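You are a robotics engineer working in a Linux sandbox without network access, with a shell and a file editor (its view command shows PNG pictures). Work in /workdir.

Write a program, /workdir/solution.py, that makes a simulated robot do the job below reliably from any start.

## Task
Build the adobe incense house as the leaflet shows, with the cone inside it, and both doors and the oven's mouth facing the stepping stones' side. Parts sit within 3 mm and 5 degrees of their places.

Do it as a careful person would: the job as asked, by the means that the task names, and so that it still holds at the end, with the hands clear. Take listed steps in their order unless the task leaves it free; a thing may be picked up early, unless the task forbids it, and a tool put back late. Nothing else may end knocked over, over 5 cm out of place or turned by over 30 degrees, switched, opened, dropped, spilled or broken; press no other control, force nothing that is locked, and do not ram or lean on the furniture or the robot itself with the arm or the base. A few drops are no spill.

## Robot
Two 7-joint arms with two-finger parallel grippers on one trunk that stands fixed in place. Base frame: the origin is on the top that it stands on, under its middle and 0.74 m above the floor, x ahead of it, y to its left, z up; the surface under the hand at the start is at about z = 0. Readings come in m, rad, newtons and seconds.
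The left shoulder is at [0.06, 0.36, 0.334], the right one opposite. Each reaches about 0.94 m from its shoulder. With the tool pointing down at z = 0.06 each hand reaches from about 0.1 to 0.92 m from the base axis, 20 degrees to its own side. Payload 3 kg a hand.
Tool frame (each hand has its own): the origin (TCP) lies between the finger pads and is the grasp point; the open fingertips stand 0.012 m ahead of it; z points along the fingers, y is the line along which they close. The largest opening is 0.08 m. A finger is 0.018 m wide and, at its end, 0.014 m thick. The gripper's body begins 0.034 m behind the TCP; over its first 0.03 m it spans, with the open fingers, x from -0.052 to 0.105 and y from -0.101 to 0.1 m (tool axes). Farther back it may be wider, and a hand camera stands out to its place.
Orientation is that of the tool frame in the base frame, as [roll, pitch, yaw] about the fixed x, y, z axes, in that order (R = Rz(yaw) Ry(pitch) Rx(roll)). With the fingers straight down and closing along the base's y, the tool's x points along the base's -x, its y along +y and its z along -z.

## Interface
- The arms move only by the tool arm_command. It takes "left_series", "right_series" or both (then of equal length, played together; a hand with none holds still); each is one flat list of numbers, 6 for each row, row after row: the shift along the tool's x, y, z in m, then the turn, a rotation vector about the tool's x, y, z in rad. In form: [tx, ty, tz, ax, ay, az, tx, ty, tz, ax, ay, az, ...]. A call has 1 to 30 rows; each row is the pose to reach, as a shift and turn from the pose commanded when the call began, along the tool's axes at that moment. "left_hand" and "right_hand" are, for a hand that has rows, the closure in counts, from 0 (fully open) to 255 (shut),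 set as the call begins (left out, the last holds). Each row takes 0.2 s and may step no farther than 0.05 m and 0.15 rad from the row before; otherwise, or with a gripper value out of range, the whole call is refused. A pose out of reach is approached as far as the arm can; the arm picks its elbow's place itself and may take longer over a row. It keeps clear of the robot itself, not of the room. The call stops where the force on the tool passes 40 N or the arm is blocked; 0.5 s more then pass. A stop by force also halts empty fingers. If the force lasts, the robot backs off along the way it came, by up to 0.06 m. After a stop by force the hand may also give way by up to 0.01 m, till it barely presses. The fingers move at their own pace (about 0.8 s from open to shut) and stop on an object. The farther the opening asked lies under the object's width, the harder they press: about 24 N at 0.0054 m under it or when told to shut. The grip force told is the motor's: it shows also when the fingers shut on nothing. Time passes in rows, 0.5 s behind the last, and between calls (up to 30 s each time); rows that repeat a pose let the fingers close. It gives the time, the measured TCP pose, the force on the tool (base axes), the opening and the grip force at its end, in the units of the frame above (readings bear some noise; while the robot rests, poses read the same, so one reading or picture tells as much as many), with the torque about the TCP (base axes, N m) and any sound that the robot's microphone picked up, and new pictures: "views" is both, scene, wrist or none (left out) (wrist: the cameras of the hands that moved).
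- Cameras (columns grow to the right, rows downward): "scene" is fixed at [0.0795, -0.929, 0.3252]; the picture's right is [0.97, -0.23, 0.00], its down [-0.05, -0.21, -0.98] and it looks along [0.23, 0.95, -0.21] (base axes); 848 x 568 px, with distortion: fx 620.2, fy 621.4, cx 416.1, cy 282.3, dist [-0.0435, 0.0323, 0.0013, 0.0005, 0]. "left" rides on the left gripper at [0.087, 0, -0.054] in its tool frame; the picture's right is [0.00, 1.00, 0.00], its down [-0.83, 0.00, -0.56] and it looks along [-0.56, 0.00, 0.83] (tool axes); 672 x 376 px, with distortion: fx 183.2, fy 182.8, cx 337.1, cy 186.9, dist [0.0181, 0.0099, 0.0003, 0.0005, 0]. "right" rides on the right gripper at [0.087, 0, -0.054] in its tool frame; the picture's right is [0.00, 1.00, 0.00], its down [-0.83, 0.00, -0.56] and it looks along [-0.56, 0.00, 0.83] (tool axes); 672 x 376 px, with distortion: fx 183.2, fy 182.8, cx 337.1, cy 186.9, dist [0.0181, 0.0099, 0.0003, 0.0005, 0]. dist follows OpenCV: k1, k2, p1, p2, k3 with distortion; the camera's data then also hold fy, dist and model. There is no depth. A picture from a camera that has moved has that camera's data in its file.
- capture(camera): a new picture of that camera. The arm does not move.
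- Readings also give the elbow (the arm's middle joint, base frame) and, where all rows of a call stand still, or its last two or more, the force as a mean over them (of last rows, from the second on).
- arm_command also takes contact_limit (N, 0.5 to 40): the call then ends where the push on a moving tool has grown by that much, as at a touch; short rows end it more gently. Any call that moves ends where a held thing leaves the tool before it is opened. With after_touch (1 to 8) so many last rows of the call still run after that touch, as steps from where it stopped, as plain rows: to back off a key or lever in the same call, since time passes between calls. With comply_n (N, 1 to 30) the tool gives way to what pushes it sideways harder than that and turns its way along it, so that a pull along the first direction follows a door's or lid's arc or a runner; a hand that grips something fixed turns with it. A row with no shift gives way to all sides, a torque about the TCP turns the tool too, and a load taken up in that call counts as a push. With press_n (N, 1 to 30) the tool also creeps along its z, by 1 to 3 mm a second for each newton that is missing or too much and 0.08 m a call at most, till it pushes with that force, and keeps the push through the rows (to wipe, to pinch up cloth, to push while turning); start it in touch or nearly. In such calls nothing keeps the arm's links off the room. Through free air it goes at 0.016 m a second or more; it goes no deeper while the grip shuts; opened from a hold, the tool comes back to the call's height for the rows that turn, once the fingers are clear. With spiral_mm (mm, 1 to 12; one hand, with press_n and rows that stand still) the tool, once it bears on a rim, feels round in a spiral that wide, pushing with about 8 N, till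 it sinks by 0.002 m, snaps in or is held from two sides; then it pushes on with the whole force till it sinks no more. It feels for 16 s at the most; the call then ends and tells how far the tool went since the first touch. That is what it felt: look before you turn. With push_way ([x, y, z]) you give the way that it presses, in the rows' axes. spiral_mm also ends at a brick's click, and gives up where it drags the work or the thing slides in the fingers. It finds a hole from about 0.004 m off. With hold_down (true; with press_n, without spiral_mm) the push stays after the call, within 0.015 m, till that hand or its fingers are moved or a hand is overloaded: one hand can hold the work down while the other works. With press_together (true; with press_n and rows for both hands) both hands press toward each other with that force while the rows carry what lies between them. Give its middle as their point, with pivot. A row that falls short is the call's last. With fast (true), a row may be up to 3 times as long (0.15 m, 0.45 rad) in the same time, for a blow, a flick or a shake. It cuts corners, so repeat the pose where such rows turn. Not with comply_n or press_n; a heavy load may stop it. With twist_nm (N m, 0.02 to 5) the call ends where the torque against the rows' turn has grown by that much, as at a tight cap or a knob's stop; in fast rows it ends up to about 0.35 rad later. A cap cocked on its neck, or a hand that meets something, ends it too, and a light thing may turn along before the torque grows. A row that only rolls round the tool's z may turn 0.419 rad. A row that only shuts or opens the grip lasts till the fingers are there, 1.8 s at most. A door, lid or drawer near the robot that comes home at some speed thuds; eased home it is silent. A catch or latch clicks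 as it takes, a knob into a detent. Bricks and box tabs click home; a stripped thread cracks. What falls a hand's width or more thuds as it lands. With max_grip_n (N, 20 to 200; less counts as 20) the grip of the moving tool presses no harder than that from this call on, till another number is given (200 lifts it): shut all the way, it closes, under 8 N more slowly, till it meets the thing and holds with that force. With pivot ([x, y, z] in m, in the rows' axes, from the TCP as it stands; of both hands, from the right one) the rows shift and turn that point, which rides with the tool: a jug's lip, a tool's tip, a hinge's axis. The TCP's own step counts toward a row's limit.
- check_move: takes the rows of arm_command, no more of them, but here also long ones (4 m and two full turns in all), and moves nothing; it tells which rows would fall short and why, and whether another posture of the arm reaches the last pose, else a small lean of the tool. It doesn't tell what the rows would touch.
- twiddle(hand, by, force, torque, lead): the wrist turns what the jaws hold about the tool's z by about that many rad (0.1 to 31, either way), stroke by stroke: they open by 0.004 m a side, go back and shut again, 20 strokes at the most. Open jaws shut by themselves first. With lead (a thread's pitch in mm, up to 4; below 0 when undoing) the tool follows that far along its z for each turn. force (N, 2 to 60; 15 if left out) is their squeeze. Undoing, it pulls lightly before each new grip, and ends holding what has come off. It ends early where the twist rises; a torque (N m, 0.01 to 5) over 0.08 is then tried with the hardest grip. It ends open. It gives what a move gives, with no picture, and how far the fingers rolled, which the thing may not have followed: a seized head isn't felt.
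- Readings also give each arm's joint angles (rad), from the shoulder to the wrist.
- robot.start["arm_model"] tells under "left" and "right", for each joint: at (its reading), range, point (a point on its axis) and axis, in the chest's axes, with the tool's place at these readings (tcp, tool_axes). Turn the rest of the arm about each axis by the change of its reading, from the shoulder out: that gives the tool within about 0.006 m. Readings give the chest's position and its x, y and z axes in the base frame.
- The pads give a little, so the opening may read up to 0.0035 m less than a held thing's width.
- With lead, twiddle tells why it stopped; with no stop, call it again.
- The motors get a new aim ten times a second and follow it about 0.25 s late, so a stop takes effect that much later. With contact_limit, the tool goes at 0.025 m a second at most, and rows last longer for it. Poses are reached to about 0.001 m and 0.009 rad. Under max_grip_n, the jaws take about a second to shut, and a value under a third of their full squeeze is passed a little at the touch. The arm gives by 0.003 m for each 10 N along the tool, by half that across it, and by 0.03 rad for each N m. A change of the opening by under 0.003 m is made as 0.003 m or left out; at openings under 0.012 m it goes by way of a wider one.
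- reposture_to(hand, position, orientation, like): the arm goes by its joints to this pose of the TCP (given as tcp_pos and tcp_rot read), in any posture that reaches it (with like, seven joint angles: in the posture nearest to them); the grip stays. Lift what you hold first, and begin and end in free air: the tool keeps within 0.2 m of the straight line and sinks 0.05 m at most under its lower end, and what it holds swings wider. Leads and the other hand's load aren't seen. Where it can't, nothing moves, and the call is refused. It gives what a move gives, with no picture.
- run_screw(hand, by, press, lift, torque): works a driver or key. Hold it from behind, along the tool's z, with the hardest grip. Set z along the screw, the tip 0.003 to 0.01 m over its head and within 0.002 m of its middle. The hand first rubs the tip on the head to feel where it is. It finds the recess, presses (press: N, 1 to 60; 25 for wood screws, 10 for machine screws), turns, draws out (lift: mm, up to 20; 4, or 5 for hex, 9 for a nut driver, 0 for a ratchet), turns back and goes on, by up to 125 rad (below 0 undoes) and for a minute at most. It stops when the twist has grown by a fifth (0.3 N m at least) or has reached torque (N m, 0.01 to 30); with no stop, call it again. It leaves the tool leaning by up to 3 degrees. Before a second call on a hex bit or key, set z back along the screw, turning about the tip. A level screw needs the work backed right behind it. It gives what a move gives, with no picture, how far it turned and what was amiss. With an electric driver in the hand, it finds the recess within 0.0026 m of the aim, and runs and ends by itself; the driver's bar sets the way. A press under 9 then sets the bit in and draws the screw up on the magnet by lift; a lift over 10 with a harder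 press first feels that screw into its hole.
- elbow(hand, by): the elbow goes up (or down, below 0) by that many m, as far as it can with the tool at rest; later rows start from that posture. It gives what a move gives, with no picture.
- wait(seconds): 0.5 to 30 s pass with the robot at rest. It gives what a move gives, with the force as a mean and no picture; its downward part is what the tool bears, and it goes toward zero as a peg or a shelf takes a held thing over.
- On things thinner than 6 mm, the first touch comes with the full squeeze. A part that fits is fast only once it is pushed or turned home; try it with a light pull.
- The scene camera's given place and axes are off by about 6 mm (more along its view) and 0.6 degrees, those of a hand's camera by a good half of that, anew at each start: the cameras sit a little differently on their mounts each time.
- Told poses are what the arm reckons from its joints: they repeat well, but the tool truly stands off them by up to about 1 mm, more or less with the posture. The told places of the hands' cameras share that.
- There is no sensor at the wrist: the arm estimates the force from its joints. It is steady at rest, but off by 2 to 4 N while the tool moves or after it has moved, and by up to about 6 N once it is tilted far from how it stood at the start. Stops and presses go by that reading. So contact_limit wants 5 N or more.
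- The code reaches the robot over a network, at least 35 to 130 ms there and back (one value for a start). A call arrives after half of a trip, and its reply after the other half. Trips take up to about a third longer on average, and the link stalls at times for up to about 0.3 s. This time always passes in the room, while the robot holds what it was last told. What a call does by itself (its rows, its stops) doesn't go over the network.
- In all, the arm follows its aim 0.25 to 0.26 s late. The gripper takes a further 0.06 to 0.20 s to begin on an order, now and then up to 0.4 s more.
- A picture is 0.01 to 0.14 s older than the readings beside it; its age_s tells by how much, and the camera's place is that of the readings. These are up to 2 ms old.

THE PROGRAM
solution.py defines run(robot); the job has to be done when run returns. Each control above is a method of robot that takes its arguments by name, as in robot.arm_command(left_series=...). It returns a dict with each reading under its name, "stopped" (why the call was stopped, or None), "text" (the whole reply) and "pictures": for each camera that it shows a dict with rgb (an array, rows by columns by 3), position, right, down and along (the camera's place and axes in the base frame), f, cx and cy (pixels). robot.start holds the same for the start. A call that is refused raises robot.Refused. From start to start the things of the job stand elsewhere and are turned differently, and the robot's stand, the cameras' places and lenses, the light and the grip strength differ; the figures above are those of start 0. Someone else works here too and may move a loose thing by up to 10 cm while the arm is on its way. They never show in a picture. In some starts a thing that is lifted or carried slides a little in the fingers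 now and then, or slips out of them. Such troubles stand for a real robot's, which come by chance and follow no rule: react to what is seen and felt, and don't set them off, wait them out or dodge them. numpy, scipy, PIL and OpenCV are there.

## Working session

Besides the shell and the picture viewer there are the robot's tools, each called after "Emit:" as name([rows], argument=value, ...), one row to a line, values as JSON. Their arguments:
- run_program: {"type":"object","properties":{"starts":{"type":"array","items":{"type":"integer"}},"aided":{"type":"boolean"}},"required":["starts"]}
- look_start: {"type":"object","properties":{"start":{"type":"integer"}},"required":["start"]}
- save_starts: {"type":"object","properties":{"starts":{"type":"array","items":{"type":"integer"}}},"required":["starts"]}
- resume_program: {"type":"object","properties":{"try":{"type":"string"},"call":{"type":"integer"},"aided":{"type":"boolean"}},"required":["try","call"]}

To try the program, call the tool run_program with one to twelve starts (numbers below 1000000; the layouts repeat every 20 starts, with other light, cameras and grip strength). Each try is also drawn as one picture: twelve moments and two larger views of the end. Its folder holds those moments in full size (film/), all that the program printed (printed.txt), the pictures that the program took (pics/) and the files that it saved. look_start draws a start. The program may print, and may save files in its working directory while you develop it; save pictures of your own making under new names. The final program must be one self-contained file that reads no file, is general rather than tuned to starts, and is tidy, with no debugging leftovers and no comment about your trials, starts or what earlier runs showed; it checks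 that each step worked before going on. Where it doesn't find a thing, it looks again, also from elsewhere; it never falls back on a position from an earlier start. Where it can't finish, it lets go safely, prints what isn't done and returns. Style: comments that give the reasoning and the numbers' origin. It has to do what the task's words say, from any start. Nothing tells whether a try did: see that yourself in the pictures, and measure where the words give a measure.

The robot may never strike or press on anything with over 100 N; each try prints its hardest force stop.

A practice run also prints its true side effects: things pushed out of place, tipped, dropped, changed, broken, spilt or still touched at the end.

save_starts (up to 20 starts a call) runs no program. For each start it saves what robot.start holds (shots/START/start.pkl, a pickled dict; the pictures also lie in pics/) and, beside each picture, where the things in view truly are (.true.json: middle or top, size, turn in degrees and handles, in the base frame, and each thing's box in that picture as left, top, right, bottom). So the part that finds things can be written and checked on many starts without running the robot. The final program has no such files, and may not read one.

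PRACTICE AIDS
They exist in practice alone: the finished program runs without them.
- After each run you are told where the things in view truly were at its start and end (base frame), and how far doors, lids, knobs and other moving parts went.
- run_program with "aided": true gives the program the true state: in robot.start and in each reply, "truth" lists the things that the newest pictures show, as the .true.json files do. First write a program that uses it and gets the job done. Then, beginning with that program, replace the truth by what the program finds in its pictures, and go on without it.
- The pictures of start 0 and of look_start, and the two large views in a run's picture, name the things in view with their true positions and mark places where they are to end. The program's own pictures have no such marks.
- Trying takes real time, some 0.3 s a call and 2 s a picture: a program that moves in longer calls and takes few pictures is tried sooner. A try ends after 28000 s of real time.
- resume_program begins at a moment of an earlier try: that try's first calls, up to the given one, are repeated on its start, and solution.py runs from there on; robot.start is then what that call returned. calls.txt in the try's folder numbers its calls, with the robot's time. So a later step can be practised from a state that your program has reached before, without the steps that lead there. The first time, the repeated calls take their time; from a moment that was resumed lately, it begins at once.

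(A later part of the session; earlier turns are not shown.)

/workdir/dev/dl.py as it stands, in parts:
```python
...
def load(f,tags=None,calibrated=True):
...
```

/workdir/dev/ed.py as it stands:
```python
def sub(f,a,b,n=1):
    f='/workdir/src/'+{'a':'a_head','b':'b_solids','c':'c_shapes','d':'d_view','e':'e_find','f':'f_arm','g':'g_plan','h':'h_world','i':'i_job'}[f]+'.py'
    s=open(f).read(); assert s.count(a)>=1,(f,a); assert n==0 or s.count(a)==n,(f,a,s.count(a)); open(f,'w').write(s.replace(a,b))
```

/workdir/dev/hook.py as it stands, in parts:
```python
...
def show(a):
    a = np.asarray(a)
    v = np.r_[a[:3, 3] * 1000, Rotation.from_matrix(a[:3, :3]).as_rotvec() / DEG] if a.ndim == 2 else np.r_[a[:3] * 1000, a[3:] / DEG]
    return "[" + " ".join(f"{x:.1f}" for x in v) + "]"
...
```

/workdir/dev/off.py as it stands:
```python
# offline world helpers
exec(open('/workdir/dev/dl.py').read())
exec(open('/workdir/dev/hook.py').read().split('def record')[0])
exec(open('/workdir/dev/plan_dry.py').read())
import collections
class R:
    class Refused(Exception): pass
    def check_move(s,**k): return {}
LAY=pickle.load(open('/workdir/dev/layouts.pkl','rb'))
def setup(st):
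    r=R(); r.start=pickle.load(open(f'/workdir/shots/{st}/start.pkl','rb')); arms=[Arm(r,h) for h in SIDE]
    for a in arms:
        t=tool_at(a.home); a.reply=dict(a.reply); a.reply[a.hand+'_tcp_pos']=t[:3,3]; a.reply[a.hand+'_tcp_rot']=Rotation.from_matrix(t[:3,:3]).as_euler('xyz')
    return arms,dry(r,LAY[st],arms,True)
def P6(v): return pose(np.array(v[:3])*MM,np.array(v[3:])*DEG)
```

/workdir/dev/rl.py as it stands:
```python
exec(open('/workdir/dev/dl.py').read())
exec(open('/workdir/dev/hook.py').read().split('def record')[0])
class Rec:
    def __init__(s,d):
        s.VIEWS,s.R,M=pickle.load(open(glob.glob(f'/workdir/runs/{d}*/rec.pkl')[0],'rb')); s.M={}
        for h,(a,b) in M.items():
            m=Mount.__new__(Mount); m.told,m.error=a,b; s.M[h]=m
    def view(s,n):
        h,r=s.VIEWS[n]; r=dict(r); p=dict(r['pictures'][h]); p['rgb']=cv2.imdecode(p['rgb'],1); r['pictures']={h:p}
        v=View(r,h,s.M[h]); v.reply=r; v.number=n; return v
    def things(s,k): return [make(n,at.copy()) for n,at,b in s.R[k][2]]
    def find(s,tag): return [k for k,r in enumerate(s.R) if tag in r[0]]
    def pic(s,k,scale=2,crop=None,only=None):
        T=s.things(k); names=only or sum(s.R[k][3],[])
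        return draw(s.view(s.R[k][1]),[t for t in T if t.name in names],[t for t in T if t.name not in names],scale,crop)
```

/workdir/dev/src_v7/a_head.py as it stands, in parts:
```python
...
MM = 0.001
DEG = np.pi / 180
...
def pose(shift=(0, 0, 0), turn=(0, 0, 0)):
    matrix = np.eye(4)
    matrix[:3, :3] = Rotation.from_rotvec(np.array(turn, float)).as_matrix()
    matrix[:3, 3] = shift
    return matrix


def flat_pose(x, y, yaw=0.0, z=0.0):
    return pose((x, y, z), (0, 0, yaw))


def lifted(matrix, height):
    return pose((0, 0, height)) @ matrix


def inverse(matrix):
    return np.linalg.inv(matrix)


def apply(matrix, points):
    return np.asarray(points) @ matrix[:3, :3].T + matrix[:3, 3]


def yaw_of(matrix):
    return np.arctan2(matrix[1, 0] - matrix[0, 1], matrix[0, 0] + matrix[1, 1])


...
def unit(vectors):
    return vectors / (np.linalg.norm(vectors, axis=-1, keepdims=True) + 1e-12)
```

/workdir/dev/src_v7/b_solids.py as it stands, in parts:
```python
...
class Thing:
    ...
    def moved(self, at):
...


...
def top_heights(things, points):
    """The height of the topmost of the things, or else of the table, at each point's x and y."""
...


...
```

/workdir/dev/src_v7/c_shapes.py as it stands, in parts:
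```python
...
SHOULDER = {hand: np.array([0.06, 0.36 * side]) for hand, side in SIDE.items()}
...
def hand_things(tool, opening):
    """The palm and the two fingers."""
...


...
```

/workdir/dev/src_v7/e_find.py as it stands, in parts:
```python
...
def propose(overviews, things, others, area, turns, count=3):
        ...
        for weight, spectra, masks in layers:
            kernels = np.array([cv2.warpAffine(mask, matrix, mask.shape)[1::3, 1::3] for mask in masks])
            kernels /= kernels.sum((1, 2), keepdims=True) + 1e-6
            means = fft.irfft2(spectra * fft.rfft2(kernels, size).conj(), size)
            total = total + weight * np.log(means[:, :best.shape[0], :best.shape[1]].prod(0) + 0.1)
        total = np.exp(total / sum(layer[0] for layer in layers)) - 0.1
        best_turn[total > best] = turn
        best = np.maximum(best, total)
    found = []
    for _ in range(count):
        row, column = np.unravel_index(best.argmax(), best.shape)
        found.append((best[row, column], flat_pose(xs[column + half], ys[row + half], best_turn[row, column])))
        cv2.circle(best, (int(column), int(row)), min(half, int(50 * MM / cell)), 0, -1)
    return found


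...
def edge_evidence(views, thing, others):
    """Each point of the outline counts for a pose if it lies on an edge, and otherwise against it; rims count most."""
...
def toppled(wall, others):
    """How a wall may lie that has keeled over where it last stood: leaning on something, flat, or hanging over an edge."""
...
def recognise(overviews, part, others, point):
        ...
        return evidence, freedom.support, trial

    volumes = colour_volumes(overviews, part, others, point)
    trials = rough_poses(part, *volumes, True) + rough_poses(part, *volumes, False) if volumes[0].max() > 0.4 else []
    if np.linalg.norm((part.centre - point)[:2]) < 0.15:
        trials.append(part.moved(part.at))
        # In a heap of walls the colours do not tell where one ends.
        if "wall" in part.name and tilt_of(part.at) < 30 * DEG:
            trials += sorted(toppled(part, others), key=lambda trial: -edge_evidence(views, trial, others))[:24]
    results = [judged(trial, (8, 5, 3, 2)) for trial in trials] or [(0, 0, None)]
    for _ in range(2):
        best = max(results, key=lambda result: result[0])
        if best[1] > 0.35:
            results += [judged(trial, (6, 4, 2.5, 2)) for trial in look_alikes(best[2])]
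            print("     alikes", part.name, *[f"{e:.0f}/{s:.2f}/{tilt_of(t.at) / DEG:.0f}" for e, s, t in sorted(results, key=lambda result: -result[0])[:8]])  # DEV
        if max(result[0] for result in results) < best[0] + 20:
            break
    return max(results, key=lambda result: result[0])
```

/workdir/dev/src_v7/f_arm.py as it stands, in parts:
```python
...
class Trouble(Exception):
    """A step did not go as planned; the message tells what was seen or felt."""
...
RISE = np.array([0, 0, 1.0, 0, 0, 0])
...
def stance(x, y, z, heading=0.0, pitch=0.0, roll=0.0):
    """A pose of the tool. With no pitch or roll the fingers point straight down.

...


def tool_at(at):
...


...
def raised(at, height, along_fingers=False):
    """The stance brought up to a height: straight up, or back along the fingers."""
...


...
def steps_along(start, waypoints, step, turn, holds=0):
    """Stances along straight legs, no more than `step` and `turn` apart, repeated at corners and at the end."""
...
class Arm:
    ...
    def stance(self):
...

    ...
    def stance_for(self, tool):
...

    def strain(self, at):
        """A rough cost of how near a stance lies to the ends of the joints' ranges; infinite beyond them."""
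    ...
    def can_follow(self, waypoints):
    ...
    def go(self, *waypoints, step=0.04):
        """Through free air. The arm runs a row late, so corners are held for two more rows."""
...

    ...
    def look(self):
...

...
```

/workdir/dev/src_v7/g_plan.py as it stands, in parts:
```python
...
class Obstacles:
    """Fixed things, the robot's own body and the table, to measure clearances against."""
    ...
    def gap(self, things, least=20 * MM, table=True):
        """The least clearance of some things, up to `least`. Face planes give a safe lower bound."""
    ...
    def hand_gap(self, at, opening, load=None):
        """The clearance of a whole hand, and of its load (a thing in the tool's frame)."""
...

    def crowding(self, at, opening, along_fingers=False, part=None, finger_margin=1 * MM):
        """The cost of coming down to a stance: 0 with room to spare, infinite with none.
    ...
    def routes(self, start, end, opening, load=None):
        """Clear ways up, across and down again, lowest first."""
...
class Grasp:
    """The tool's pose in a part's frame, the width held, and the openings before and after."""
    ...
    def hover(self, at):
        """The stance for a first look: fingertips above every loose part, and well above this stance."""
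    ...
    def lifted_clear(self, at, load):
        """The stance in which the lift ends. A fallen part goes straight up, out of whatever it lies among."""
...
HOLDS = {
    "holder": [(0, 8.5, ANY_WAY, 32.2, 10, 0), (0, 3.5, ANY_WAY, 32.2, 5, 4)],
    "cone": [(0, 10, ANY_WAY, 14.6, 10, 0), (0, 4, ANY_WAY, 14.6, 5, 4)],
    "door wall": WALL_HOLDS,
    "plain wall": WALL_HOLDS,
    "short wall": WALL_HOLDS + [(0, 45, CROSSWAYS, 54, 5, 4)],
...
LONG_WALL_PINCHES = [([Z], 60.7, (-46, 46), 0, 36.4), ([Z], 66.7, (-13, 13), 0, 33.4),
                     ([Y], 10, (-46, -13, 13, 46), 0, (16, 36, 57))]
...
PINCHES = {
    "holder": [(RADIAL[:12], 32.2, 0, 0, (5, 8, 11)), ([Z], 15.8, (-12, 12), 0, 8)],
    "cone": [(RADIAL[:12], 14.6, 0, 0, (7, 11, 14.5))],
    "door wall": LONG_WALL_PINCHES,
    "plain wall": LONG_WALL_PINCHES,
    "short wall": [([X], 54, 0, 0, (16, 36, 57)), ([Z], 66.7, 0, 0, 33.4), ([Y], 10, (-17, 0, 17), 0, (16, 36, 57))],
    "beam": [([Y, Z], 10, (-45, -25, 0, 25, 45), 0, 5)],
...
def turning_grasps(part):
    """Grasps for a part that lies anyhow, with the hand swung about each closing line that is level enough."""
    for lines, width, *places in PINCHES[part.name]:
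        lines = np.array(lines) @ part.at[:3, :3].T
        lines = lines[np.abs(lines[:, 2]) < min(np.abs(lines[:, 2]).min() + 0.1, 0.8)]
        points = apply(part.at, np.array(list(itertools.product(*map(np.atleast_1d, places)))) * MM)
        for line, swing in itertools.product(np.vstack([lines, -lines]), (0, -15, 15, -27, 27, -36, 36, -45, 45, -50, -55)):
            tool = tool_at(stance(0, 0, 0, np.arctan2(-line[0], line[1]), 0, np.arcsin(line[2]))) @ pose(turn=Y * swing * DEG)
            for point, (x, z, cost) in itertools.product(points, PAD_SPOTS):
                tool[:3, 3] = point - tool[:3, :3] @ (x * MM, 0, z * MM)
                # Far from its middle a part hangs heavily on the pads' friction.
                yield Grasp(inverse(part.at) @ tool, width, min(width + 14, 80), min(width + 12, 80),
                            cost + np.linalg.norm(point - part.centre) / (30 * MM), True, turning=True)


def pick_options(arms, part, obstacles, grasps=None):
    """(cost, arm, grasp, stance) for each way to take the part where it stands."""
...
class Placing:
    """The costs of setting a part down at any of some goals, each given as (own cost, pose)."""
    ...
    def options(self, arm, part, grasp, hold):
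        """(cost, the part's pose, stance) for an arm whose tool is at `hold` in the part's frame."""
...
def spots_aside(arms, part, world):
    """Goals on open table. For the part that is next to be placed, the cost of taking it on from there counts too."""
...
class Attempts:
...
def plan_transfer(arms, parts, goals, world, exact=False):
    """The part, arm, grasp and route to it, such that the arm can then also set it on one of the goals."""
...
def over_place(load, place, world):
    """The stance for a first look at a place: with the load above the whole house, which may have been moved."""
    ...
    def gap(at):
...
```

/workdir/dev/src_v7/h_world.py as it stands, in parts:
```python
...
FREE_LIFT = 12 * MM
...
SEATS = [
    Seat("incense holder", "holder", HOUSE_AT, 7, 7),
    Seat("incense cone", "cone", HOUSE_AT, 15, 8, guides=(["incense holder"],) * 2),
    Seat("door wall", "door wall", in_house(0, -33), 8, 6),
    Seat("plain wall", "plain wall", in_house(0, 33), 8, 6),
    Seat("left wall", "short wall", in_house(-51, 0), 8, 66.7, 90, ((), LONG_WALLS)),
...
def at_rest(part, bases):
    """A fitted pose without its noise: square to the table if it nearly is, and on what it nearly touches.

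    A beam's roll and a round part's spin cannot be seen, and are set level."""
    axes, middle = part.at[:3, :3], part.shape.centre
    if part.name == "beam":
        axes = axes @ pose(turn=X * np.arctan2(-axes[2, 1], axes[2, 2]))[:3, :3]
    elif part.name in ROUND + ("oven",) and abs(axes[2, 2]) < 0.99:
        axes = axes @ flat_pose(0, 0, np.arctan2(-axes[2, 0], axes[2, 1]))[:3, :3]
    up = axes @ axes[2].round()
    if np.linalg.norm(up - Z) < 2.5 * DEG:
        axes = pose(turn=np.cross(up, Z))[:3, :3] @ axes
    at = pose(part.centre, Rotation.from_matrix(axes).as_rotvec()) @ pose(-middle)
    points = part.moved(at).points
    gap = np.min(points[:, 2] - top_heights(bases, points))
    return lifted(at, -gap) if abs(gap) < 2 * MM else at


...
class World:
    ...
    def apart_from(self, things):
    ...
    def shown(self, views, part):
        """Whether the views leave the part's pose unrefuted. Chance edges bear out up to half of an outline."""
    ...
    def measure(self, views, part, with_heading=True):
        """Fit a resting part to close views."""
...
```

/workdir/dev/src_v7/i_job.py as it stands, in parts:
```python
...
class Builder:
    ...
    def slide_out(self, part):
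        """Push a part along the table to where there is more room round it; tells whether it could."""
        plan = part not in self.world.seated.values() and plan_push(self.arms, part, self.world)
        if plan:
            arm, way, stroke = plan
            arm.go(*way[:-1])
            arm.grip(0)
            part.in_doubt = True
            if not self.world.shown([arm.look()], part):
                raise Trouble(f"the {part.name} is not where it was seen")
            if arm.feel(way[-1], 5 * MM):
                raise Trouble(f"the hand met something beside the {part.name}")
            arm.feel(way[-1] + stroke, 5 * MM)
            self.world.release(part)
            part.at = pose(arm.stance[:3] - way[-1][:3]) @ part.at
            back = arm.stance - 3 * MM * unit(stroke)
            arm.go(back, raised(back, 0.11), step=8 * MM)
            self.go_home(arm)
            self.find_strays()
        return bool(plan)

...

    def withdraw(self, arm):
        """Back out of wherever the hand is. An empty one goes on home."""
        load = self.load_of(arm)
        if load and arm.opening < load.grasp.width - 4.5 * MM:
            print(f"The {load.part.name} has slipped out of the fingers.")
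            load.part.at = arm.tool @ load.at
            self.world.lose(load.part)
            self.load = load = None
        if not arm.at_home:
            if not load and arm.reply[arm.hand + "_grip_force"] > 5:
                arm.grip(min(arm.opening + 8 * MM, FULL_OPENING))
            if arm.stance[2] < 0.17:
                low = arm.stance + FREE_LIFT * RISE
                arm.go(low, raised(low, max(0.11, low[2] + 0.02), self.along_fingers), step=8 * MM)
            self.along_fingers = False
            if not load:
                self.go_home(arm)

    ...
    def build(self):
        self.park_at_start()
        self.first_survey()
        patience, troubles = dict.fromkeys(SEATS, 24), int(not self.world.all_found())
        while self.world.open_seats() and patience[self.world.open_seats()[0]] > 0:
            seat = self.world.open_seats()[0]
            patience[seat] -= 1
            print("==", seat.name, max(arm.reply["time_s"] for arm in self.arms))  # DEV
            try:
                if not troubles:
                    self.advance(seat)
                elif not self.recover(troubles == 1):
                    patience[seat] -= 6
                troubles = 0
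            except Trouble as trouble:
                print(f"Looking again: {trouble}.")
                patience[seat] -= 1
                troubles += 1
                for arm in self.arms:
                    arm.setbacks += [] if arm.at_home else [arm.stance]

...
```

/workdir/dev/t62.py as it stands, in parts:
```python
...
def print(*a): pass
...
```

```bash
cd /workdir && export OMP_NUM_THREADS=1 && python3 - <<'E'
exec(open('/workdir/dev/ed.py').read())
sub('e','''    found = []
    for lean, shift in itertools.product((50, 70, 90, 108, -50, -70, -90, -108), (-8, 0, 8)):
        trial = wall.moved(flat_pose(*wall.at[:2, 3], yaw_of(wall.at)) @ pose(Y * shift * MM, X * lean * DEG))
        points = trial.points
        found.append(wall.moved(lifted(trial.at, np.max(top_heights([other for other in others if other.name not in HOLDS], points) - points[:, 2]))))
    return found
''','''    bases = [other for other in others if other.name not in HOLDS]
    for lean, shift in itertools.product((50, 70, 90, 108, -50, -70, -90, -108), (-8, 0, 8)):
        trial = wall.moved(flat_pose(*wall.at[:2, 3], yaw_of(wall.at)) @ pose(Y * shift * MM, X * lean * DEG))
        yield wall.moved(lifted(trial.at, np.max(top_heights(bases, trial.points) - trial.points[:, 2])))
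''')
sub('e','''            trials += sorted(toppled(part, others), key=lambda trial: -edge_evidence(views, trial, others))[:24]
''','''            trials += toppled(part, others)
''')
sub('g','''    "door wall": LONG_WALL_PINCHES,
    "plain wall": LONG_WALL_PINCHES,
    "short wall": [([X], 54''','''    # A long wall that lies on its side can often be reached only by its tab, end to end.
    "door wall": LONG_WALL_PINCHES + [([X], 70, 0, 0, 1.5)],
    "plain wall": LONG_WALL_PINCHES + [([X], 50, 0, 0, 1.5)],
    "short wall": [([X], 54''')
E
cat src/c_shapes.py; cat dev/dl.py dev/plan_dry.py | head -60
```

```text
# ----------------------------------------------------------------------------
# The kit. Sizes (mm) are measured on the parts. Each part's frame has its origin under
# its middle and its axes as they lie in the finished house: x along the plinth toward
# the oven's end, -y toward the stepping stones.
# ----------------------------------------------------------------------------

HOUSE_AT, OVEN_AT, CACTUS_AT = (-36, 14), (66, -30), (68, 34)
STONES = [(-60.5, -37), (-52, -49), (-35, -55.7), (-17, -54.7), (1.5, -51.7), (19.5, -53.7)]
BLOCK_AT, SPIGOT_AT = (-18, 0), (27, 4)


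def rod(start, end, radius, colour):
    ball = np.vstack([circle(0, 0, radius * np.sin(a), radius * np.cos(a), 12) for a in np.linspace(-1.3, 1.3, 6)])
    return Piece(np.vstack([ball + start, ball + end]), colour)


def teal_panel(xs, zs, y):
    """A painted door or window, standing 1 mm out of a front face."""
    rim = [(xs[a], y - 1, zs[b]) for a, b in ((0, 0), (1, 0), (1, 1), (0, 1), (0, 0))]
    return block(xs, (y - 1, y + 1), zs, "teal"), Mark(rim, (0, -1, 0), "adobe")


def make_plinth():
    x, y = HOUSE_AT
    rims = [rectangle(x, y - 33, 14, 71.6, 11.6), rectangle(x, y + 33, 14, 51.6, 11.6),
            rectangle(x - 51, y, 14, 11.6, 31.6), rectangle(x + 51, y, 14, 11.6, 31.6),
            circle(x, y, 14, 16.8), circle(*OVEN_AT, 14, 21.8), circle(*CACTUS_AT, 14, 13.8)]
    stones = [turned([(6, 13), (6, 14.3)], "tile", *at, sides=12) for at in STONES]
    return Shape([block((-105, 105), (-68, 68), (0, 14), "sand", 2)] + stones,
                 [Mark(rim, Z, "sand") for rim in rims])


def back_opening(xs, zs):
    return Mark([(xs[a], 5, zs[b]) for a, b in ((0, 0), (0, 1), (1, 1), (1, 0), (0, 0))], Y, "adobe")


def make_long_wall(half_tab, panels=(), openings=()):
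    """A wall on a 6 mm tab, with three notches for the beams."""
    pieces = [block((-56, 56), (-5, 5), (6, 47), "adobe", 1.8), block((-half_tab, half_tab), (-5, 5), (0, 12), "adobe", 0.5)]
    pieces += [block(xs, (-5, 5), (36, 66.7), "adobe", 1.8) for xs in ((-56, -31.8), (-20.5, -5.7), (5.7, 20.5), (31.8, 56))]
    return Shape(pieces + [piece for piece, _ in panels], [rim for _, rim in panels] + list(openings))


def make_room():
    panels = [teal_panel((-13.3, -2.5), (1.5, 20.5), -18), teal_panel((5, 13.7), (11.5, 19.7), -18)]
    return Shape([block((-21, 21), (-18, 18), (0, 32.5), "adobe", 1.7)] + [piece for piece, _ in panels],
                 [rim for _, rim in panels] + [Mark(rectangle(0, 0, 0, 19.4, 19.4)[::-1], -Z, "adobe")])


def make_oven():
    def radius(z):
        return 20.9 * np.sqrt(1 - (np.maximum(z - 17, 0) / 23.1) ** 2)

    heights = np.r_[0, 17 + 23.1 * np.sin(np.linspace(0, 1.5, 9))]
    arch = np.linspace(0, np.pi, 13)
    x, z = np.r_[7.3, 7.3 * np.cos(arch), -7.3], np.r_[10, 17.5 + 7.3 * np.sin(arch), 10]
    rim = np.c_[x, -np.sqrt(radius(z) ** 2 - x ** 2), z]
    # From above the lit sill shows through the foot of the mouth; only the top is always black.
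    dark = Piece([(a, -radius(c) * depth, c) for a, c in ((-6, 18), (6, 18), (-3.5, 23.5), (3.5, 23.5))
                  for depth in (0.85, 1.005)], "soot")
    return Shape([turned(list(zip(radius(heights), heights)), "cream"), dark], [Mark(rim, unit(rim * (1, 1, 0)), "cream")])


def make_cactus():
    pieces = [turned([(12.2, 0), (12.9, 1), (12.9, 20.4)], "tile"), rod((0, 0, 15), (0, 0, 62.3), 6.5, "green")]
    for x, elbow, top in ((12.8, 43.3, 55.4), (-12.8, 36.3, 48.2)):
        pieces += [rod((0, 0, elbow), (x, 0, elbow), 3.7, "green"), rod((x, 0, elbow), (x, 0, top), 3.7, "green")]
    return Shape(pieces)


SHAPES = {
    "plinth": make_plinth(),
    "holder": Shape([turned([(15.1, 0), (16.1, 1), (16.1, 14.8), (15.1, 15.8)], "blue")],
                    [Mark(circle(0, 0, 15.8, 8.4), Z, "blue")]),
    "cone": Shape([turned([(7.3, 0), (7.3, 17.3), (1.3, 32)], "char")]),
    "door wall": make_long_wall(35, [teal_panel((-33, -10.5), (8.5, 42), -5), teal_panel((14.5, 34), (20.5, 39.7), -5)],
                                [back_opening((-30, -13.5), (11.5, 39)), back_opening((17.5, 31), (23.5, 36.7))]),
    "plain wall": make_long_wall(25),
    "short wall": Shape([block((-27, 27), (-5, 5), (6, 66.7), "adobe", 1.8), block((-15, 15), (-5, 5), (0, 12), "adobe", 0.5)]),
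    "beam": Shape([block((-52, 52), (-5, 5), (0, 10), "timber", (1.2, 2.6, 2.6))]),
    "roof": Shape([block((-45, 45), (-27, 27), (0, 6.6), "tile", 1.8), block((-27, -9), (-9, 9), (3, 20.6), "tile", 1.2),
                   turned([(6, 3), (6, 14.7), (5, 15.7)], "tile", *SPIGOT_AT)],
                  [Mark(circle(*SPIGOT_AT, 15.7, 3), Z, "tile"), Mark(circle(*SPIGOT_AT, 0, 3)[::-1], -Z, "tile")]),
    "room": make_room(),
    "chimney": Shape([turned([(9.8, 0), (10.5, 1), (11.1, 12.2), (9.7, 19.8)], "cream"),
                      turned([(9.7, 19.8), (10.2, 23), (10.7, 26)], "cream")],
                     [Mark(circle(0, 0, 26, 6.8), Z, "cream"), Mark(circle(0, 0, 0, 6.8)[::-1], -Z, "cream")]),
    "oven": make_oven(),
    "cactus": make_cactus(),
    # What the walls and the beams dry on.
    "rack": Shape([block((-69.7, 69.7), (-64, 64), (0, 15.3), "sand", 0.8)]),
    "board": Shape([block((-42, 42), (-55, 55), (0, 6), "sand", 0.5)]
                   + [block((x - 5, x + 5), (-55, 55), (0, 14), "sand", 0.5) for x in (-30, 30)]),
    # The tall things near the kit: leaflets on their stands, and a neighbouring kit's steel tube.
    "leaflet": Shape([Piece([(x, y, z) for y in (-210, 210) for x, z in ((0, 0), (135, 265), (193, 0))], "cream")]),
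    "barrel": Shape([turned([(25.5, 0), (25.5, 16), (18, 21)], "steel", sides=16),
                     turned([(18, 0), (18, 100)], "steel", sides=16),
                     turned([(14, 90), (14, 100.05)], "bore", sides=16)],
                    [Mark(circle(0, 0, 100, 14.5), Z, "steel")]),
}

ROUND = ("holder", "cone", "chimney", "barrel")
# Seen from where the hand holds them, the outlines of these tell nothing of their heading.
SEEM_ROUND = ROUND + ("oven", "cactus")

# The hand in the tool frame: the data sheet's outline, divided up as the cameras show it.
FINGER = Shape([block((-9.3, 9.3), (0, 14.3), (-8, 12), "hand"),
                Piece([(x, y, z) for x in (-10.5, 10.5) for y, z in ((6, -8), (15, -8), (27, -34), (14, -34))], "hand"),
                block((-10.5, 10.5), (0, 27), (-36, -27), "hand")])
PALM = Shape([block((-31, 31), (-101, 101), (-105, -34), "hand", 6)])
FITTINGS = Shape([block((-52, -25), (-22, 22), (-90, -42), "hand"), block((72, 110), (-16, 16), (-88, -48), "hand"),
                  block((25, 80), (-12, 12), (-110, -62), "hand"),
                  turned([(50, -105), (62, -130), (62, -300)], "hand", sides=12)])
# Three corners of a finger's dark pad, as the hand's own camera sees them.
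PAD_CORNERS = np.array([(8.8, 9.3, 8.7), (8.8, 9.4, -5.4), (-8.8, 8.4, -6.25)])

SHOULDER = {hand: np.array([0.06, 0.36 * side]) for hand, side in SIDE.items()}
ARM_FOOT = Shape([turned([(74, 0), (70, 60), (58, 140)], "robot", sides=16), turned([(60, 0), (62, 400)], "robot", sides=16),
                  Piece([(x, y * s, z) for s in (-1, 1) for x, y, z in ((0, 74, 0), (-130, 95, 0), (-130, 50, 90), (0, 55, 110))], "robot")])
MAST = Thing("robot", Shape([Piece(np.vstack([circle(0, 0, 0, 36, 12), circle(-90, 0, 400, 36, 12)]), "robot")]), np.eye(4))
BODY = [MAST] + [Thing("robot", ARM_FOOT, flat_pose(*at)) for at in SHOULDER.values()]
# The controller keeps a hand about 30 mm off the arms' feet and shoulders.
ARM_SPACE = Shape([turned([(92, 0), (92, 160)], "robot", sides=24), turned([(92, 160), (118, 260), (118, 400)], "robot", sides=16)])
KEEP_OUT = [MAST] + [Thing("robot", ARM_SPACE, flat_pose(*at)) for at in SHOULDER.values()]


def hand_things(tool, opening):
    """The palm and the two fingers."""
    return [Thing("hand", PALM, tool), Thing("hand", FINGER, tool @ flat_pose(0, opening / 2)),
            Thing("hand", FINGER, tool @ flat_pose(0, -opening / 2, np.pi))]


def make(kind, at):
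    return Thing(kind, SHAPES[kind], at)


import os,glob,pickle,sys,json,time
for f in sorted(glob.glob('/workdir/src/*.py')): exec(compile(open(f).read(),f,'exec'))
np.set_printoptions(precision=1,suppress=True,linewidth=200,floatmode="fixed",sign=" ")
def vec(T): return np.r_[T[:3,3]*1000,Rotation.from_matrix(T[:3,:3]).as_rotvec()/DEG]
def draw(view,things,others=(),scale=2,crop=None,gain=1.2,edges=True):
    im=cv2.resize(np.clip(view.rgb[...,::-1]*float(gain),0,255).astype('uint8'),None,fx=scale,fy=scale,interpolation=cv2.INTER_CUBIC)
    allp=[]
    for t in things:
        o=visible_outline(view,t,[u for u in list(things)+list(others) if u is not t])
        if not len(o[0]): continue
        px=view.project(apply(t.at,o[0])); n,tg,w=measure_edges(view,t,o,2); allp.append(px)
        for p,q,ww in zip(px,tg,w):
            ok=ww>0 and np.linalg.norm(p-q)<1.3
            cv2.circle(im,tuple(int(round(v*16)) for v in (p+0.5)*scale-0.5),10 if scale<3 else 16,(0,255,0) if ok else (255,0,255),-1,cv2.LINE_AA,4)
    if crop:
        c=np.vstack(allp) if allp else np.array([[336,188.]]); c=(c.min(0)+c.max(0))/2*scale
        im=cv2.getRectSubPix(im,crop,tuple(np.round(c)+0.5))
    return im
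def sheet(ims,n,name='/workdir/pics/a.png'):
    ims=list(ims)+[np.zeros_like(ims[0])]*(-len(ims)%n)
    cv2.imwrite(name,np.vstack([np.hstack(ims[k:k+n]) for k in range(0,len(ims),n)]))
def truth_of(L):
    T={}
    for l in L:
        for t in l[2].get('truth',[]): T[(t['name'],tuple(t['centre']))]=t
    return list(T.values())
MS=np.r_[[5*MM]*3,[0.5*DEG]*3]; SS=np.r_[[0.3*MM]*3,[0.05*DEG]*3]
def calibrate_log(L,M=None,verbose=False):
    t=[t for t in truth_of(L) if 'plinth' in t['name']][0]
    M={h:Mount([r for _,hh,r in L if hh==h and h in r['pictures']][0],h) for h in SIDE}; out={}
    for h in SIDE:
        V=[View(r,hh,M[hh]) for tag,hh,r in L if tag in('calib','clay yard plinth') and hh==h and hh in r['pictures']]
        P=Thing('plinth',PLINTH,flat_pose(*t['centre'][:2],t['yaw']*DEG))
        fr=Freedom([P],P.at,(0.01,0.01,0.0007),(0.15*DEG,0.15*DEG,0.1)); fit(V,[fr],reaches=(16,12,8,6,4,3,2,2),mount_spread=MS)
        out[h]=(V,P,fr)
        if verbose: print(h,vec(M[h].error),fr.total*([1000]*3+[57.3]*3),fr.seen,round(fr.support,2))
    return M,out
def ortho(v,T,o,ex,ey,ur,vr,res,grid=5,gain=1.3):
    us=np.arange(ur[0],ur[1],res); vs=np.arange(vr[1],vr[0],-res)
    u,w=np.meshgrid(us,vs); P=np.array(o)+u[...,None]*np.array(ex)+w[...,None]*np.array(ey)
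    uv=v.project(apply(T,P*MM)).astype('f'); im=cv2.remap(np.ascontiguousarray(v.rgb[...,::-1]),uv[...,0],uv[...,1],cv2.INTER_CUBIC)
    im=np.clip(im*gain,0,255).astype('uint8'); ov=im.copy()
    for g in np.arange(np.ceil(ur[0]/grid),ur[1]/grid)*grid:
        x=int(round((g-ur[0])/res)); cv2.line(ov,(x,0),(x,im.shape[0]),(255,255,0) if g%10==0 else (128,128,128),1)
    for g in np.arange(np.ceil(vr[0]/grid),vr[1]/grid)*grid:
        y=int(round((vr[1]-g)/res)); cv2.line(ov,(0,y),(im.shape[1],y),(255,255,0) if g%10==0 else (128,128,128),1)
    im=cv2.addWeighted(im,0.75,ov,0.25,0)
    for g in np.arange(np.ceil(ur[0]/10),ur[1]/10)*10: cv2.putText(im,f'{g:.0f}',(int((g-ur[0])/res)+1,10),0,0.35,(0,255,255))
    for g in np.arange(np.ceil(vr[0]/10),vr[1]/10)*10: cv2.putText(im,f'{g:.0f}',(0,int((vr[1]-g)/res)-1),0,0.35,(0,255,255))
    return im
def tpose(t,z=0): return flat_pose(*t['centre'][:2],t['yaw']*DEG,z)
X_,Y_,Z_=np.eye(3)
def load(f,tags=None,calibrated=True):
    C=pickle.load(open('/workdir/dev/cache.pkl','rb')); L=pickle.load(open(f,'rb'))
    M={h:Mount([r for _,hh,r in L if hh==h and h in r['pictures']][0],h) for h in SIDE}
    if calibrated:
        for h in M: M[h].error=C[f][0][h]
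    V=[]
    for tag,h,r in L:
        if h in r['pictures'] and (tags is None or tag in tags):
```

```bash
cd /workdir && export OMP_NUM_THREADS=1 && python3 - <<'E'
exec(open('/workdir/dev/ed.py').read())
sub('g','''    for lines, width, *places in PINCHES[part.name]:
        lines = np.array(lines)''','''    solid = Obstacles([part], ())
    for lines, width, *places in PINCHES[part.name]:
        wide, loose = min(width + 14, 80), min(width + 12, 80)
        lines = np.array(lines)''')
sub('g','''                # Far from its middle a part hangs heavily on the pads' friction.
                yield Grasp(inverse(part.at) @ tool, width, min(width + 14, 80), min(width + 12, 80),
                            cost + np.linalg.norm(point - part.centre) / (30 * MM), True, turning=True)
''','''                # Far from its middle a part hangs heavily on the pads' friction.
                cost += np.linalg.norm(point - part.centre) / (30 * MM)
                if solid.gap(hand_things(tool, wide * MM)[1:], MM, table=False) > 0:
                    yield Grasp(inverse(part.at) @ tool, width, wide, loose, cost, True, turning=True)
''')
E
cat > dev/t66.py <<'E'
exec(open('/workdir/dev/off.py').read())
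for st,p in ((8,[265.9,275.6,26.4,78.2,-90.5,-64.1]),(14,[276.3,313,25.1,80,-79.2,-58.5]),(15,[259.3,217.9,24.9,87.1,-74.1,-55.5]),(4,[336.3,177.7,22.1,72.1,-64.7,-64.7])):
    arms,w=setup(st); part=w.loose('door wall')[0]; part.base=None; part.at=P6(p)
    t0=time.time(); o=pick_options(arms,part,Obstacles(w.apart_from([part])))
    print(st,len(o),collections.Counter(round(x[2].width*1000) for x in o),sorted(round(x[0],1) for x in o)[:4],time.time()-t0)
    p=plan_transfer(arms,[part],spots_aside(arms,part,w),w); print(p and p[2].width,time.time()-t0)
E
python3 dev/t66.py 2>&1 | tail -30 &
python3 dev/t65.py 027_start148 2>&1 | grep -v alikes | cut -c1-260 | tail -22; wait
```

```text
8 1 Counter({70: 1}) [np.float64(69.2)] 1.4884533882141113
None 3.245483875274658
14 1 Counter({70: 1}) [np.float64(70.6)] 1.355851411819458
None 3.0318901538848877
15 6 Counter({70: 6}) [np.float64(66.1), np.float64(66.1), np.float64(66.7), np.float64(66.9)] 1.7750489711761475
  plan door wall right cost 139.7 [264.3 218.5 33.8 188.6 -0.0 -0.8] [431.2 342.1 24.3 77.0 7.3 -0.0] 8 4 0.18
0.07 4.567373514175415
4 5 Counter({70: 4, 61: 1}) [np.float64(47.0), np.float64(67.2), np.float64(68.0), np.float64(71.4)] 2.143951177597046
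  plan door wall left cost 87.0 [294.9 221.5 33.3 96.2 -45.0 -0.0] [311.9 401.8 104.0 -157.0 45.0 0.0] 5 6 0.18
0.060700000000000004 5.514557361602783
[49, 50, 51, 52, 53]
{('short wall', (0.386, 0.22, 0.015), 108), ('plain wall', (0.341, 0.264, 0.028), 73), ('door wall', (0.295, 0.279, 0.026), 78), ('short wall', (0.39, 0.292, 0.019), 94)}
     shown room 216 0.73
  identify [311.9 268.1 0.0 0.0 0.0 0.0] | short wall 75 0.67 [357.5 296.7 22.1 -68.6 78.0 -72.6] | door wall 1161 0.93 [263.7 285.3 19.2 -55.0 66.8 -82.6] | plain wall 247 0.79 [309.4 268.0 17.9 -52.8 60.9 -83.5]
  registered door wall [263.7 285.3 20.8 -55.0 66.8 -82.6] rack False
  identify [311.9 268.1 0.0 0.0 0.0 0.0] | short wall 75 0.66 [357.5 296.8 22.1 -68.6 78.0 -72.7] | plain wall 248 0.93 [309.5 268.0 17.6 -52.7 60.7 -83.6]
  registered plain wall [309.5 268.0 17.6 -52.7 60.7 -83.6] rack False
  identify [311.9 268.1 0.0 0.0 0.0 0.0] | short wall 72 0.96 [355.3 224.5 25.9 87.4 75.3 54.4]
  registered short wall [355.3 224.5 25.4 87.4 75.3 54.4] None False
  identify [311.9 268.1 0.0 0.0 0.0 0.0] | short wall 89 0.97 [357.5 296.7 22.2 -68.7 77.9 -72.7]
  registered short wall [357.5 296.7 21.5 -68.7 77.9 -72.7] None False
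171.1734974384308 [('door wall', array([ 295.6,  279.4,   28.6])), ('plain wall', array([ 340.9,  263.5,   27.9])), ('short wall', array([ 390.5,  292.4,   19.1])), ('short wall', array([ 386.6,  219.9,   14.8]))]
```

```bash
cd /workdir && grep -n -m1 "^short" runs/027_start144/log.txt; n=$(grep -n -m1 "^short" runs/027_start144/log.txt | cut -d: -f1); sed -n "$((n-14)),$((n+8))p" runs/027_start144/log.txt | cut -c1-420
```

```text
197:short [302.3 238.2 110.0 -0.2 0.0 0.1] [302.7 238.5 53.4 -0.2 0.0 0.2] ight_grip_width: 0.0082
     shown short wall 174 0.89
     shown short wall 123 0.89
     shown room 280 0.75
     shown holder 64 0.95
     shown cone 62 0.94
     alikes door wall 718/0.86/92 717/0.86/92 717/0.86/92 165/0.66/92 162/0.66/92 161/0.66/92 153/0.64/92 27/0.46/88
  identify [303.3 174.0 0.0 0.0 0.0 0.0] | door wall 718 0.86 [336.1 177.7 21.2 73.3 -65.9 -63.9]
  registered door wall [336.1 177.7 21.8 72.1 -64.7 -64.7] None False
== door wall 840.0
   check: left 9/13 [286.4 298.0 110.0 96.2 -45.0 -0.0] joint 4 at its end (1 is at the shoulder) short by 0.051 m and 0.0 rad
  push plan door wall left cost 17.0 [302.9 97.3 20.0 -0.0 0.0 0.0] [0.0 144.0 0.0 0.0 0.0 0.0] 230
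     shown door wall 188 0.69
     feel [0.8 -0.1 -0.3 -0.1 0.0 0.1] False [2.0, 1.9, -1.2] 0.0
     feel [-0.6 -0.1 0.1 -0.2 0.0 0.1] False [1.3, -0.3, -2.3] 0.0
short [302.3 238.2 110.0 -0.2 0.0 0.1] [302.7 238.5 53.4 -0.2 0.0 0.2] ight_grip_width: 0.0082
right_grip_force: 0.1
right_joint angles: [0.492, -0.255, -1.175, 2.096, -0.258, 1.159, -1.782]
right_elbow: [0.053, -0.45, 0.6479]
left joints allow a turn about the tool's z of: [0.873, -1.047]
chest position: [0.0001, 0.0001, 0.334]
chest axes: [[1.0, 0.0001, 0.0], [-0.0001, 1.0, 0.0], [0.0, 0.0, 1.0]]
Looking again: the left arm fell short of its aim.
== door wall 910.3
```

```bash
cd /workdir && cat dev/drops.py; python3 dev/drops.py 'runs/02[0-6]_*' 'runs/01[5-9]_*' 2>&1 | cut -c1-200 | tail -30
```

```text
import pickle,sys,glob,re,numpy as np
NAME={'holder':'incense holder','cone':'incense cone','beam':'roof beam','roof':'flat roof','room':'upper room','chimney':'chimney pot','oven':'dome oven','cactus':'clay cactus'}
for f in sorted(sum((glob.glob(f'/workdir/runs/{g}/calls.pkl') for g in sys.argv[1:]),[])):
    C=pickle.load(open(f,'rb')); L=open(f.replace('calls.pkl','log.txt')).read().split('\n'); out=[]
    for i,c in enumerate(C):
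        if 'held thing left' in str(c[3].get('stopped')):
            h='left' if 'left_series' in c[2] else 'right'
            g=[l for l in L[:c[1]+1] if l.startswith('   grip ')][-1]; kind=re.match(r'   grip (\D+) ',g).group(1)
            p=np.array(c[3][h+'_tcp_pos']); res=''
            gi=max(j for j in range(i) if C[j][2].get(h+'_hand')==255)
            for d in C[i:i+60]:
                t=d[3].get('truth',[]); t=t if isinstance(t,list) else t['things']
                m=[x for x in t if x['name']==NAME.get(kind,kind) and np.linalg.norm(np.array(x['centre'][:2])-p[:2])<0.25]
                if m and d[0]=='capture': x=min(m,key=lambda x:np.linalg.norm(np.array(x['centre'][:2])-p[:2])); res=f"{x['centre']} tilt {x['tilt']}"; break
            out.append(f"{kind} +{i-gi} calls, tcp {p.round(2)} -> {res}")
    done=[l[:20] for l in L if l.startswith(('The house is','Not done','CRASH'))]
    if out: print(f.split('/')[-2],done,*out,sep=' | ')
    else: print(f.split('/')[-2][4:]+('' if done==['The house is built.'] else '*'),end=' ')
```

```bash
cd /workdir && python3 dev/drops.py '02[0-6]_*' '01[5-9]_*' 2>&1 | cut -c1-300 | tail -30; python3 - <<'E'
import pickle
C=pickle.load(open('/workdir/runs/027_start144/calls.pkl','rb'))
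for i,c in enumerate(C):
    if c[1] in (195,196) : print(i,c[0],c[1],c[3].get('left_tcp_pos'),c[3].get('left_joint angles'),c[3].get('left_elbow'),[l for l in str(c[3].get('text')).split('\n') if 'short' in l or 'clear' in l][:2])
E
```

```text
start1* start3* start4* start5* start7* start8* start2* start2* start2* start40* start42* start49 020_start50 | ['Not done: plain wall'] | plain wall +4 calls, tcp [0.38 0.27 0.12] -> [0.403, 0.271, 0.029] tilt 73
start53 020_start59 | ['Not done: upper room'] | room +6 calls, tcp [0.44 0.25 0.15] -> [0.56, 0.217, 0.018] tilt 175
start61* start63* 021_start64 | [] | oven +4 calls, tcp [0.38 0.17 0.12] -> [0.205, 0.067, 0.034] tilt 0 | plain wall +4 calls, tcp [0.18 0.19 0.1 ] -> [0.379, 0.169, 0.042] tilt 0
start66* start67* start68* start71* start76* 022_start80 | ['Not done: chimney po'] | chimney +127 calls, tcp [ 0.36 -0.46  0.25] -> [0.316, -0.466, 0.015] tilt 115
start82* start89 start93 start102* start72* start74 start75 start77 start78* start91 start96* start105 start110 start112 025_start113 | ['The house is built.'] | beam +6 calls, tcp [ 0.33 -0.26  0.18] -> [0.359, -0.22, 0.005] tilt 90
025_start116 | ['The house is built.'] | oven +4 calls, tcp [0.39 0.11 0.11] -> [0.302, 0.072, 0.021] tilt 92 | oven +3 calls, tcp [0.3  0.07 0.05] -> [0.295, 0.066, 0.019] tilt 103
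start118 start119 025_start122 | ['The house is built.'] | roof +4 calls, tcp [ 0.36 -0.29  0.1 ] -> [0.362, -0.303, 0.011] tilt 0
start120 start121 start123 start124 start126 026_start127 | ['The house is built.'] | beam +4 calls, tcp [ 0.22 -0.21  0.11] -> [0.224, -0.21, 0.016] tilt 12
026_start128 | ['Not done: door wall,'] | door wall +4 calls, tcp [0.27 0.27 0.12] -> [0.235, 0.28, 0.015] tilt 109
start129 
436 arm_command 195 [0.3027, 0.2166, 0.0204] [0.618, 0.265, -0.199, 2.995, -0.426, -0.124, 0.853] [0.201, 0.28, 0.618] []
437 arm_command 195 [0.3023, 0.2412, 0.0201] [0.595, 0.267, -0.26, 3.023, -0.449, -0.154, 0.784] [0.2039, 0.2878, 0.618] []
438 arm_command 196 [0.3027, 0.2385, 0.0534] [-0.054, 0.086, 0.286, 3.032, -0.778, 0.038, 1.004] [0.1672, 0.3429, 0.6418] ["left hand out of reach, approached as far as the arm can: row 8 (row 8: the arm would meet the robot's body; short by 0.004 m and 0.0 rad)"]
```

```bash
cd /workdir && export OMP_NUM_THREADS=1 && python3 - <<'E'
exec(open('/workdir/dev/ed.py').read())
sub('h','''    """A fitted pose without its noise: square to the table if it nearly is, and on what it nearly touches.
''','''    """A fitted pose without its noise: if it is nearly square to the table, then quite so, and on what it nearly touches.
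''')
sub('h','''    if np.linalg.norm(up - Z) < 2.5 * DEG:
        axes = pose(turn=np.cross(up, Z))[:3, :3] @ axes
''','''    square = np.linalg.norm(up - Z) < 2.5 * DEG
    if square:
        axes = pose(turn=np.cross(up, Z))[:3, :3] @ axes
''')
sub('h','''if abs(gap) < 2 * MM else at''','''if square and abs(gap) < 2 * MM else at''')
sub('i','''            if not self.world.shown([arm.look()], part):
                raise Trouble(f"the {part.name} is not where it was seen")
''','''            self.world.measure([arm.look()], part)
''')
sub('i','''    def withdraw(self, arm):
''','''    def way_out(self, arm):
        """Up from among the things. An arm that is folded too tightly for that moves away from its shoulder as well."""
        def clearance(way):
            return min(5 * MM, *(obstacles.hand_gap(at, arm.opening) for at in steps_along(arm.stance, way, 0.02, 1)))

        low, obstacles = arm.stance + FREE_LIFT * RISE, Obstacles(self.world.apart_from([]), ())
        way = [low, raised(low, max(0.11, low[2] + 0.02), self.along_fingers)]
        outward = np.r_[unit(low[:2] - SHOULDER[arm.hand]), 0]
        others = [[at + stance(*apply(flat_pose(0, 0, turn * DEG), outward * length)) for at in way]
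                  for length in (0.015, 0.03, 0.06) for turn in (0, -50, 50)]
        return way if arm.can_follow(way) else next(filter(arm.can_follow, sorted(others, key=clearance, reverse=True)), way)

    def withdraw(self, arm):
''')
sub('i','''                low = arm.stance + FREE_LIFT * RISE
                arm.go(low, raised(low, max(0.11, low[2] + 0.02), self.along_fingers), step=8 * MM)
''','''                arm.go(*self.way_out(arm), step=8 * MM)
''')
sub('i','''        patience, troubles = dict.fromkeys(SEATS, 24), int''','''        # A heap of four fallen walls takes a dozen moves to sort out; a mishap counts threefold, a vain search more.
        patience, troubles = dict.fromkeys(SEATS, 45), int''')
sub('i','patience[seat] -= 6','patience[seat] -= 8')
sub('i','''                patience[seat] -= 1
                troubles += 1''','''                patience[seat] -= 2
                troubles += 1''')
E
cat > dev/t67.py <<'E'
exec(open('/workdir/dev/off.py').read())
for st,p in ((8,[265.9,275.6,26.4,78.2,-90.5,-64.1]),(14,[276.3,313,25.1,80,-79.2,-58.5])):
    arms,w=setup(st); part=w.loose('door wall')[0]; part.base=None; part.at=P6(p)
    ob=Obstacles(w.apart_from([part])); print('centre',part.centre*1000,'axes',part.at[:3,:3].round(2).tolist(),[ (i.name,show(i.at)) for i in w.items if i.name in('rack','room','holder','cone','chimney')])
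    why=collections.Counter()
    for g in turning_grasps(part):
        for arm in arms:
            at=arm.stance_for(part.at@g.tool); s=max(arm.strain(at),arm.strain(g.hover(at))); c=ob.crowding(at,g.wide,True,part)
            why[round(g.width*1000),arm.hand,bool(s<np.inf),bool(c<np.inf)]+=1
    print(sorted(why.items()))
    for cost,arm,g,at in pick_options(arms,part,ob):
        print(arm.hand,show(at),next(ob.routes(arm.stance,g.hover(at),g.wide),None) is not None)
        load=part.moved(inverse(g.tool)); lift=at+part.lift*RISE; top=g.lifted_clear(lift,load)
        print([round(ob.gap([load.moved(tool_at(a)@load.at)])*1000,1) for a in steps_along(lift,[top],8*MM,1)])
E
python3 dev/t67.py 2>&1 | tail -30
```

```text
centre [ 235.0  280.2   14.8] axes [[-0.15, -0.33, -0.93], [-0.99, 0.05, 0.14], [-0.0, 0.94, -0.33]] [('rack', '[312.0 268.0 0.0 -0.0 -0.0 -99.0]'), ('room', '[241.0 149.0 0.0 0.0 0.0 0.0]'), ('holder', '[337.0 426.0 0.0 0.0 0.0 -77.0]'), ('chimney', '[469.0 -79.0 0.0 0.0 0.0 -24.0]'), ('cone', '[430.0 247.0 0.0 -0.0 -0.0 -131.0]')]
[((61, 'left', False, False), 154), ((61, 'left', True, False), 110), ((61, 'right', False, False), 92), ((61, 'right', True, False), 172), ((67, 'left', False, False), 150), ((67, 'left', True, False), 114), ((67, 'right', False, False), 96), ((67, 'right', True, False), 168), ((70, 'left', False, False), 7), ((70, 'left', False, True), 1), ((70, 'left', True, False), 12), ((70, 'right', False, False), 1), ((70, 'right', True, False), 18), ((70, 'right', True, True), 1)]
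right [270.9 274.8 35.2 171.6 0.0 -0.1] True
[np.float64(16.9), 20.0, 20.0, 20.0, 20.0, 20.0, 20.0, 20.0, 20.0, 20.0]
centre [ 244.3  311.5   16.0] axes [[0.04, -0.26, -0.96], [-1.0, 0.02, -0.04], [0.03, 0.97, -0.26]] [('rack', '[327.0 301.0 0.0 -0.0 -0.0 -94.0]'), ('room', '[428.0 -160.0 0.0 0.0 0.0 44.0]'), ('holder', '[410.0 133.0 0.0 -0.0 -0.0 -166.0]'), ('chimney', '[481.0 70.0 0.0 0.0 0.0 34.0]'), ('cone', '[493.0 159.0 0.0 0.0 0.0 128.0]')]
[((61, 'left', False, False), 150), ((61, 'left', True, False), 114), ((61, 'right', False, False), 102), ((61, 'right', True, False), 162), ((67, 'left', False, False), 142), ((67, 'left', True, False), 122), ((67, 'right', False, False), 98), ((67, 'right', True, False), 166), ((70, 'left', False, False), 9), ((70, 'left', False, True), 1), ((70, 'left', True, False), 11), ((70, 'right', False, False), 7), ((70, 'right', True, False), 13), ((70, 'right', True, True), 1)]
right [281.3 313.5 34.0 182.1 0.0 2.0] True
[np.float64(19.3), 20.0, 20.0, 20.0, 20.0, 20.0, 20.0, 20.0, 20.0]
```

```bash
cd /workdir && export OMP_NUM_THREADS=1 && cat > dev/t67.py <<'E'
exec(open('/workdir/dev/off.py').read())
for st,p in ((8,[265.9,275.6,26.4,78.2,-90.5,-64.1]),):
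    arms,w=setup(st); part=w.loose('door wall')[0]; part.base=None; part.at=P6(p)
    ob=Obstacles(w.apart_from([part])); goals=spots_aside(arms,part,w); print(len(goals)); pl=Placing(goals,ob)
    for cost,arm,g,at in pick_options(arms,part,ob):
        o=sorted(pl.options(arm,part,g,g.tool),key=lambda o:o[0]); print(len(o),[(round(c,1),show(a)) for c,_,a in o[:5]])
        load=part.moved(inverse(g.tool)); lift=at+part.lift*RISE; top=g.lifted_clear(lift,load)
        way=next(ob.routes(arm.stance,g.hover(at),g.wide),None); print([show(x) for x in way],arm.can_follow(way+[at,lift,top]))
        for c,_,a in o[:3]:
            on=next(ob.routes(top,over_place(load,a,w),g.width,load),None); print(on and [show(x) for x in on], on and arm.can_follow(way+on+[a]))
E
python3 dev/t67.py 2>&1 | tail -30; cat dev/plan_dry.py
```

```text
12
0 []
['[415.8 -577.9 334.3 84.5 0.0 -0.0]', '[391.7 -435.8 308.6 99.0 0.0 -0.0]', '[367.5 -293.7 282.9 113.5 0.0 -0.0]', '[343.4 -151.6 257.1 128.1 0.0 -0.0]', '[319.2 -9.5 231.4 142.6 0.0 -0.1]', '[295.1 132.6 205.7 157.1 0.0 -0.1]', '[335.5 274.8 180.0 171.6 0.0 -0.1]', '[270.9 274.8 110.0 171.6 0.0 -0.1]'] True

def dry(robot, T, arms, only=None):
    w = World(); S = scene(T)
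    for it in w.items:
        m = [t for t in S if t.name == it.name]
        if m: it.at = m[0].at; it.found = True; S.remove(m[0])
    w.is_bare = lambda views, part, at: at[1] > -0.27
    if only: return w
    def stage(parts, seat):
        goals = spots_aside(arms, parts[0], w); p = plan_transfer(arms, parts, goals, w)
        if p:
            o = min(Placing(goals, Obstacles(w.apart_from([p[0]]))).options(p[1], p[0], p[2], p[2].tool), key=lambda o: o[0]); p[0].at = o[1]
        return p
    for seat in SEATS:
        parts = w.loose(seat.kind); t0 = time.time()
        if not parts: print("  missing", seat.kind); w.seated[seat.name] = make(seat.kind, w.goal(seat)); continue
        p = plan_transfer(arms, parts, w.goals(seat), w, True)
        if not p:
            print("  NO DIRECT PLAN", seat.name, round(time.time() - t0))
            p = stage(parts, seat)
            if not p: print("  NO PLAN AT ALL", seat.name, len(pick_options(arms, parts[0], Obstacles(w.apart_from(parts[:1])))))
            else:
                p = plan_transfer(arms, parts, w.goals(seat), w, True)
                if not p: print("  NO SECOND PLAN", seat.name)
        part = p[0] if p else parts[0]
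        part.at = w.goal(seat); part.base = w.plinth; w.seated[seat.name] = part
```

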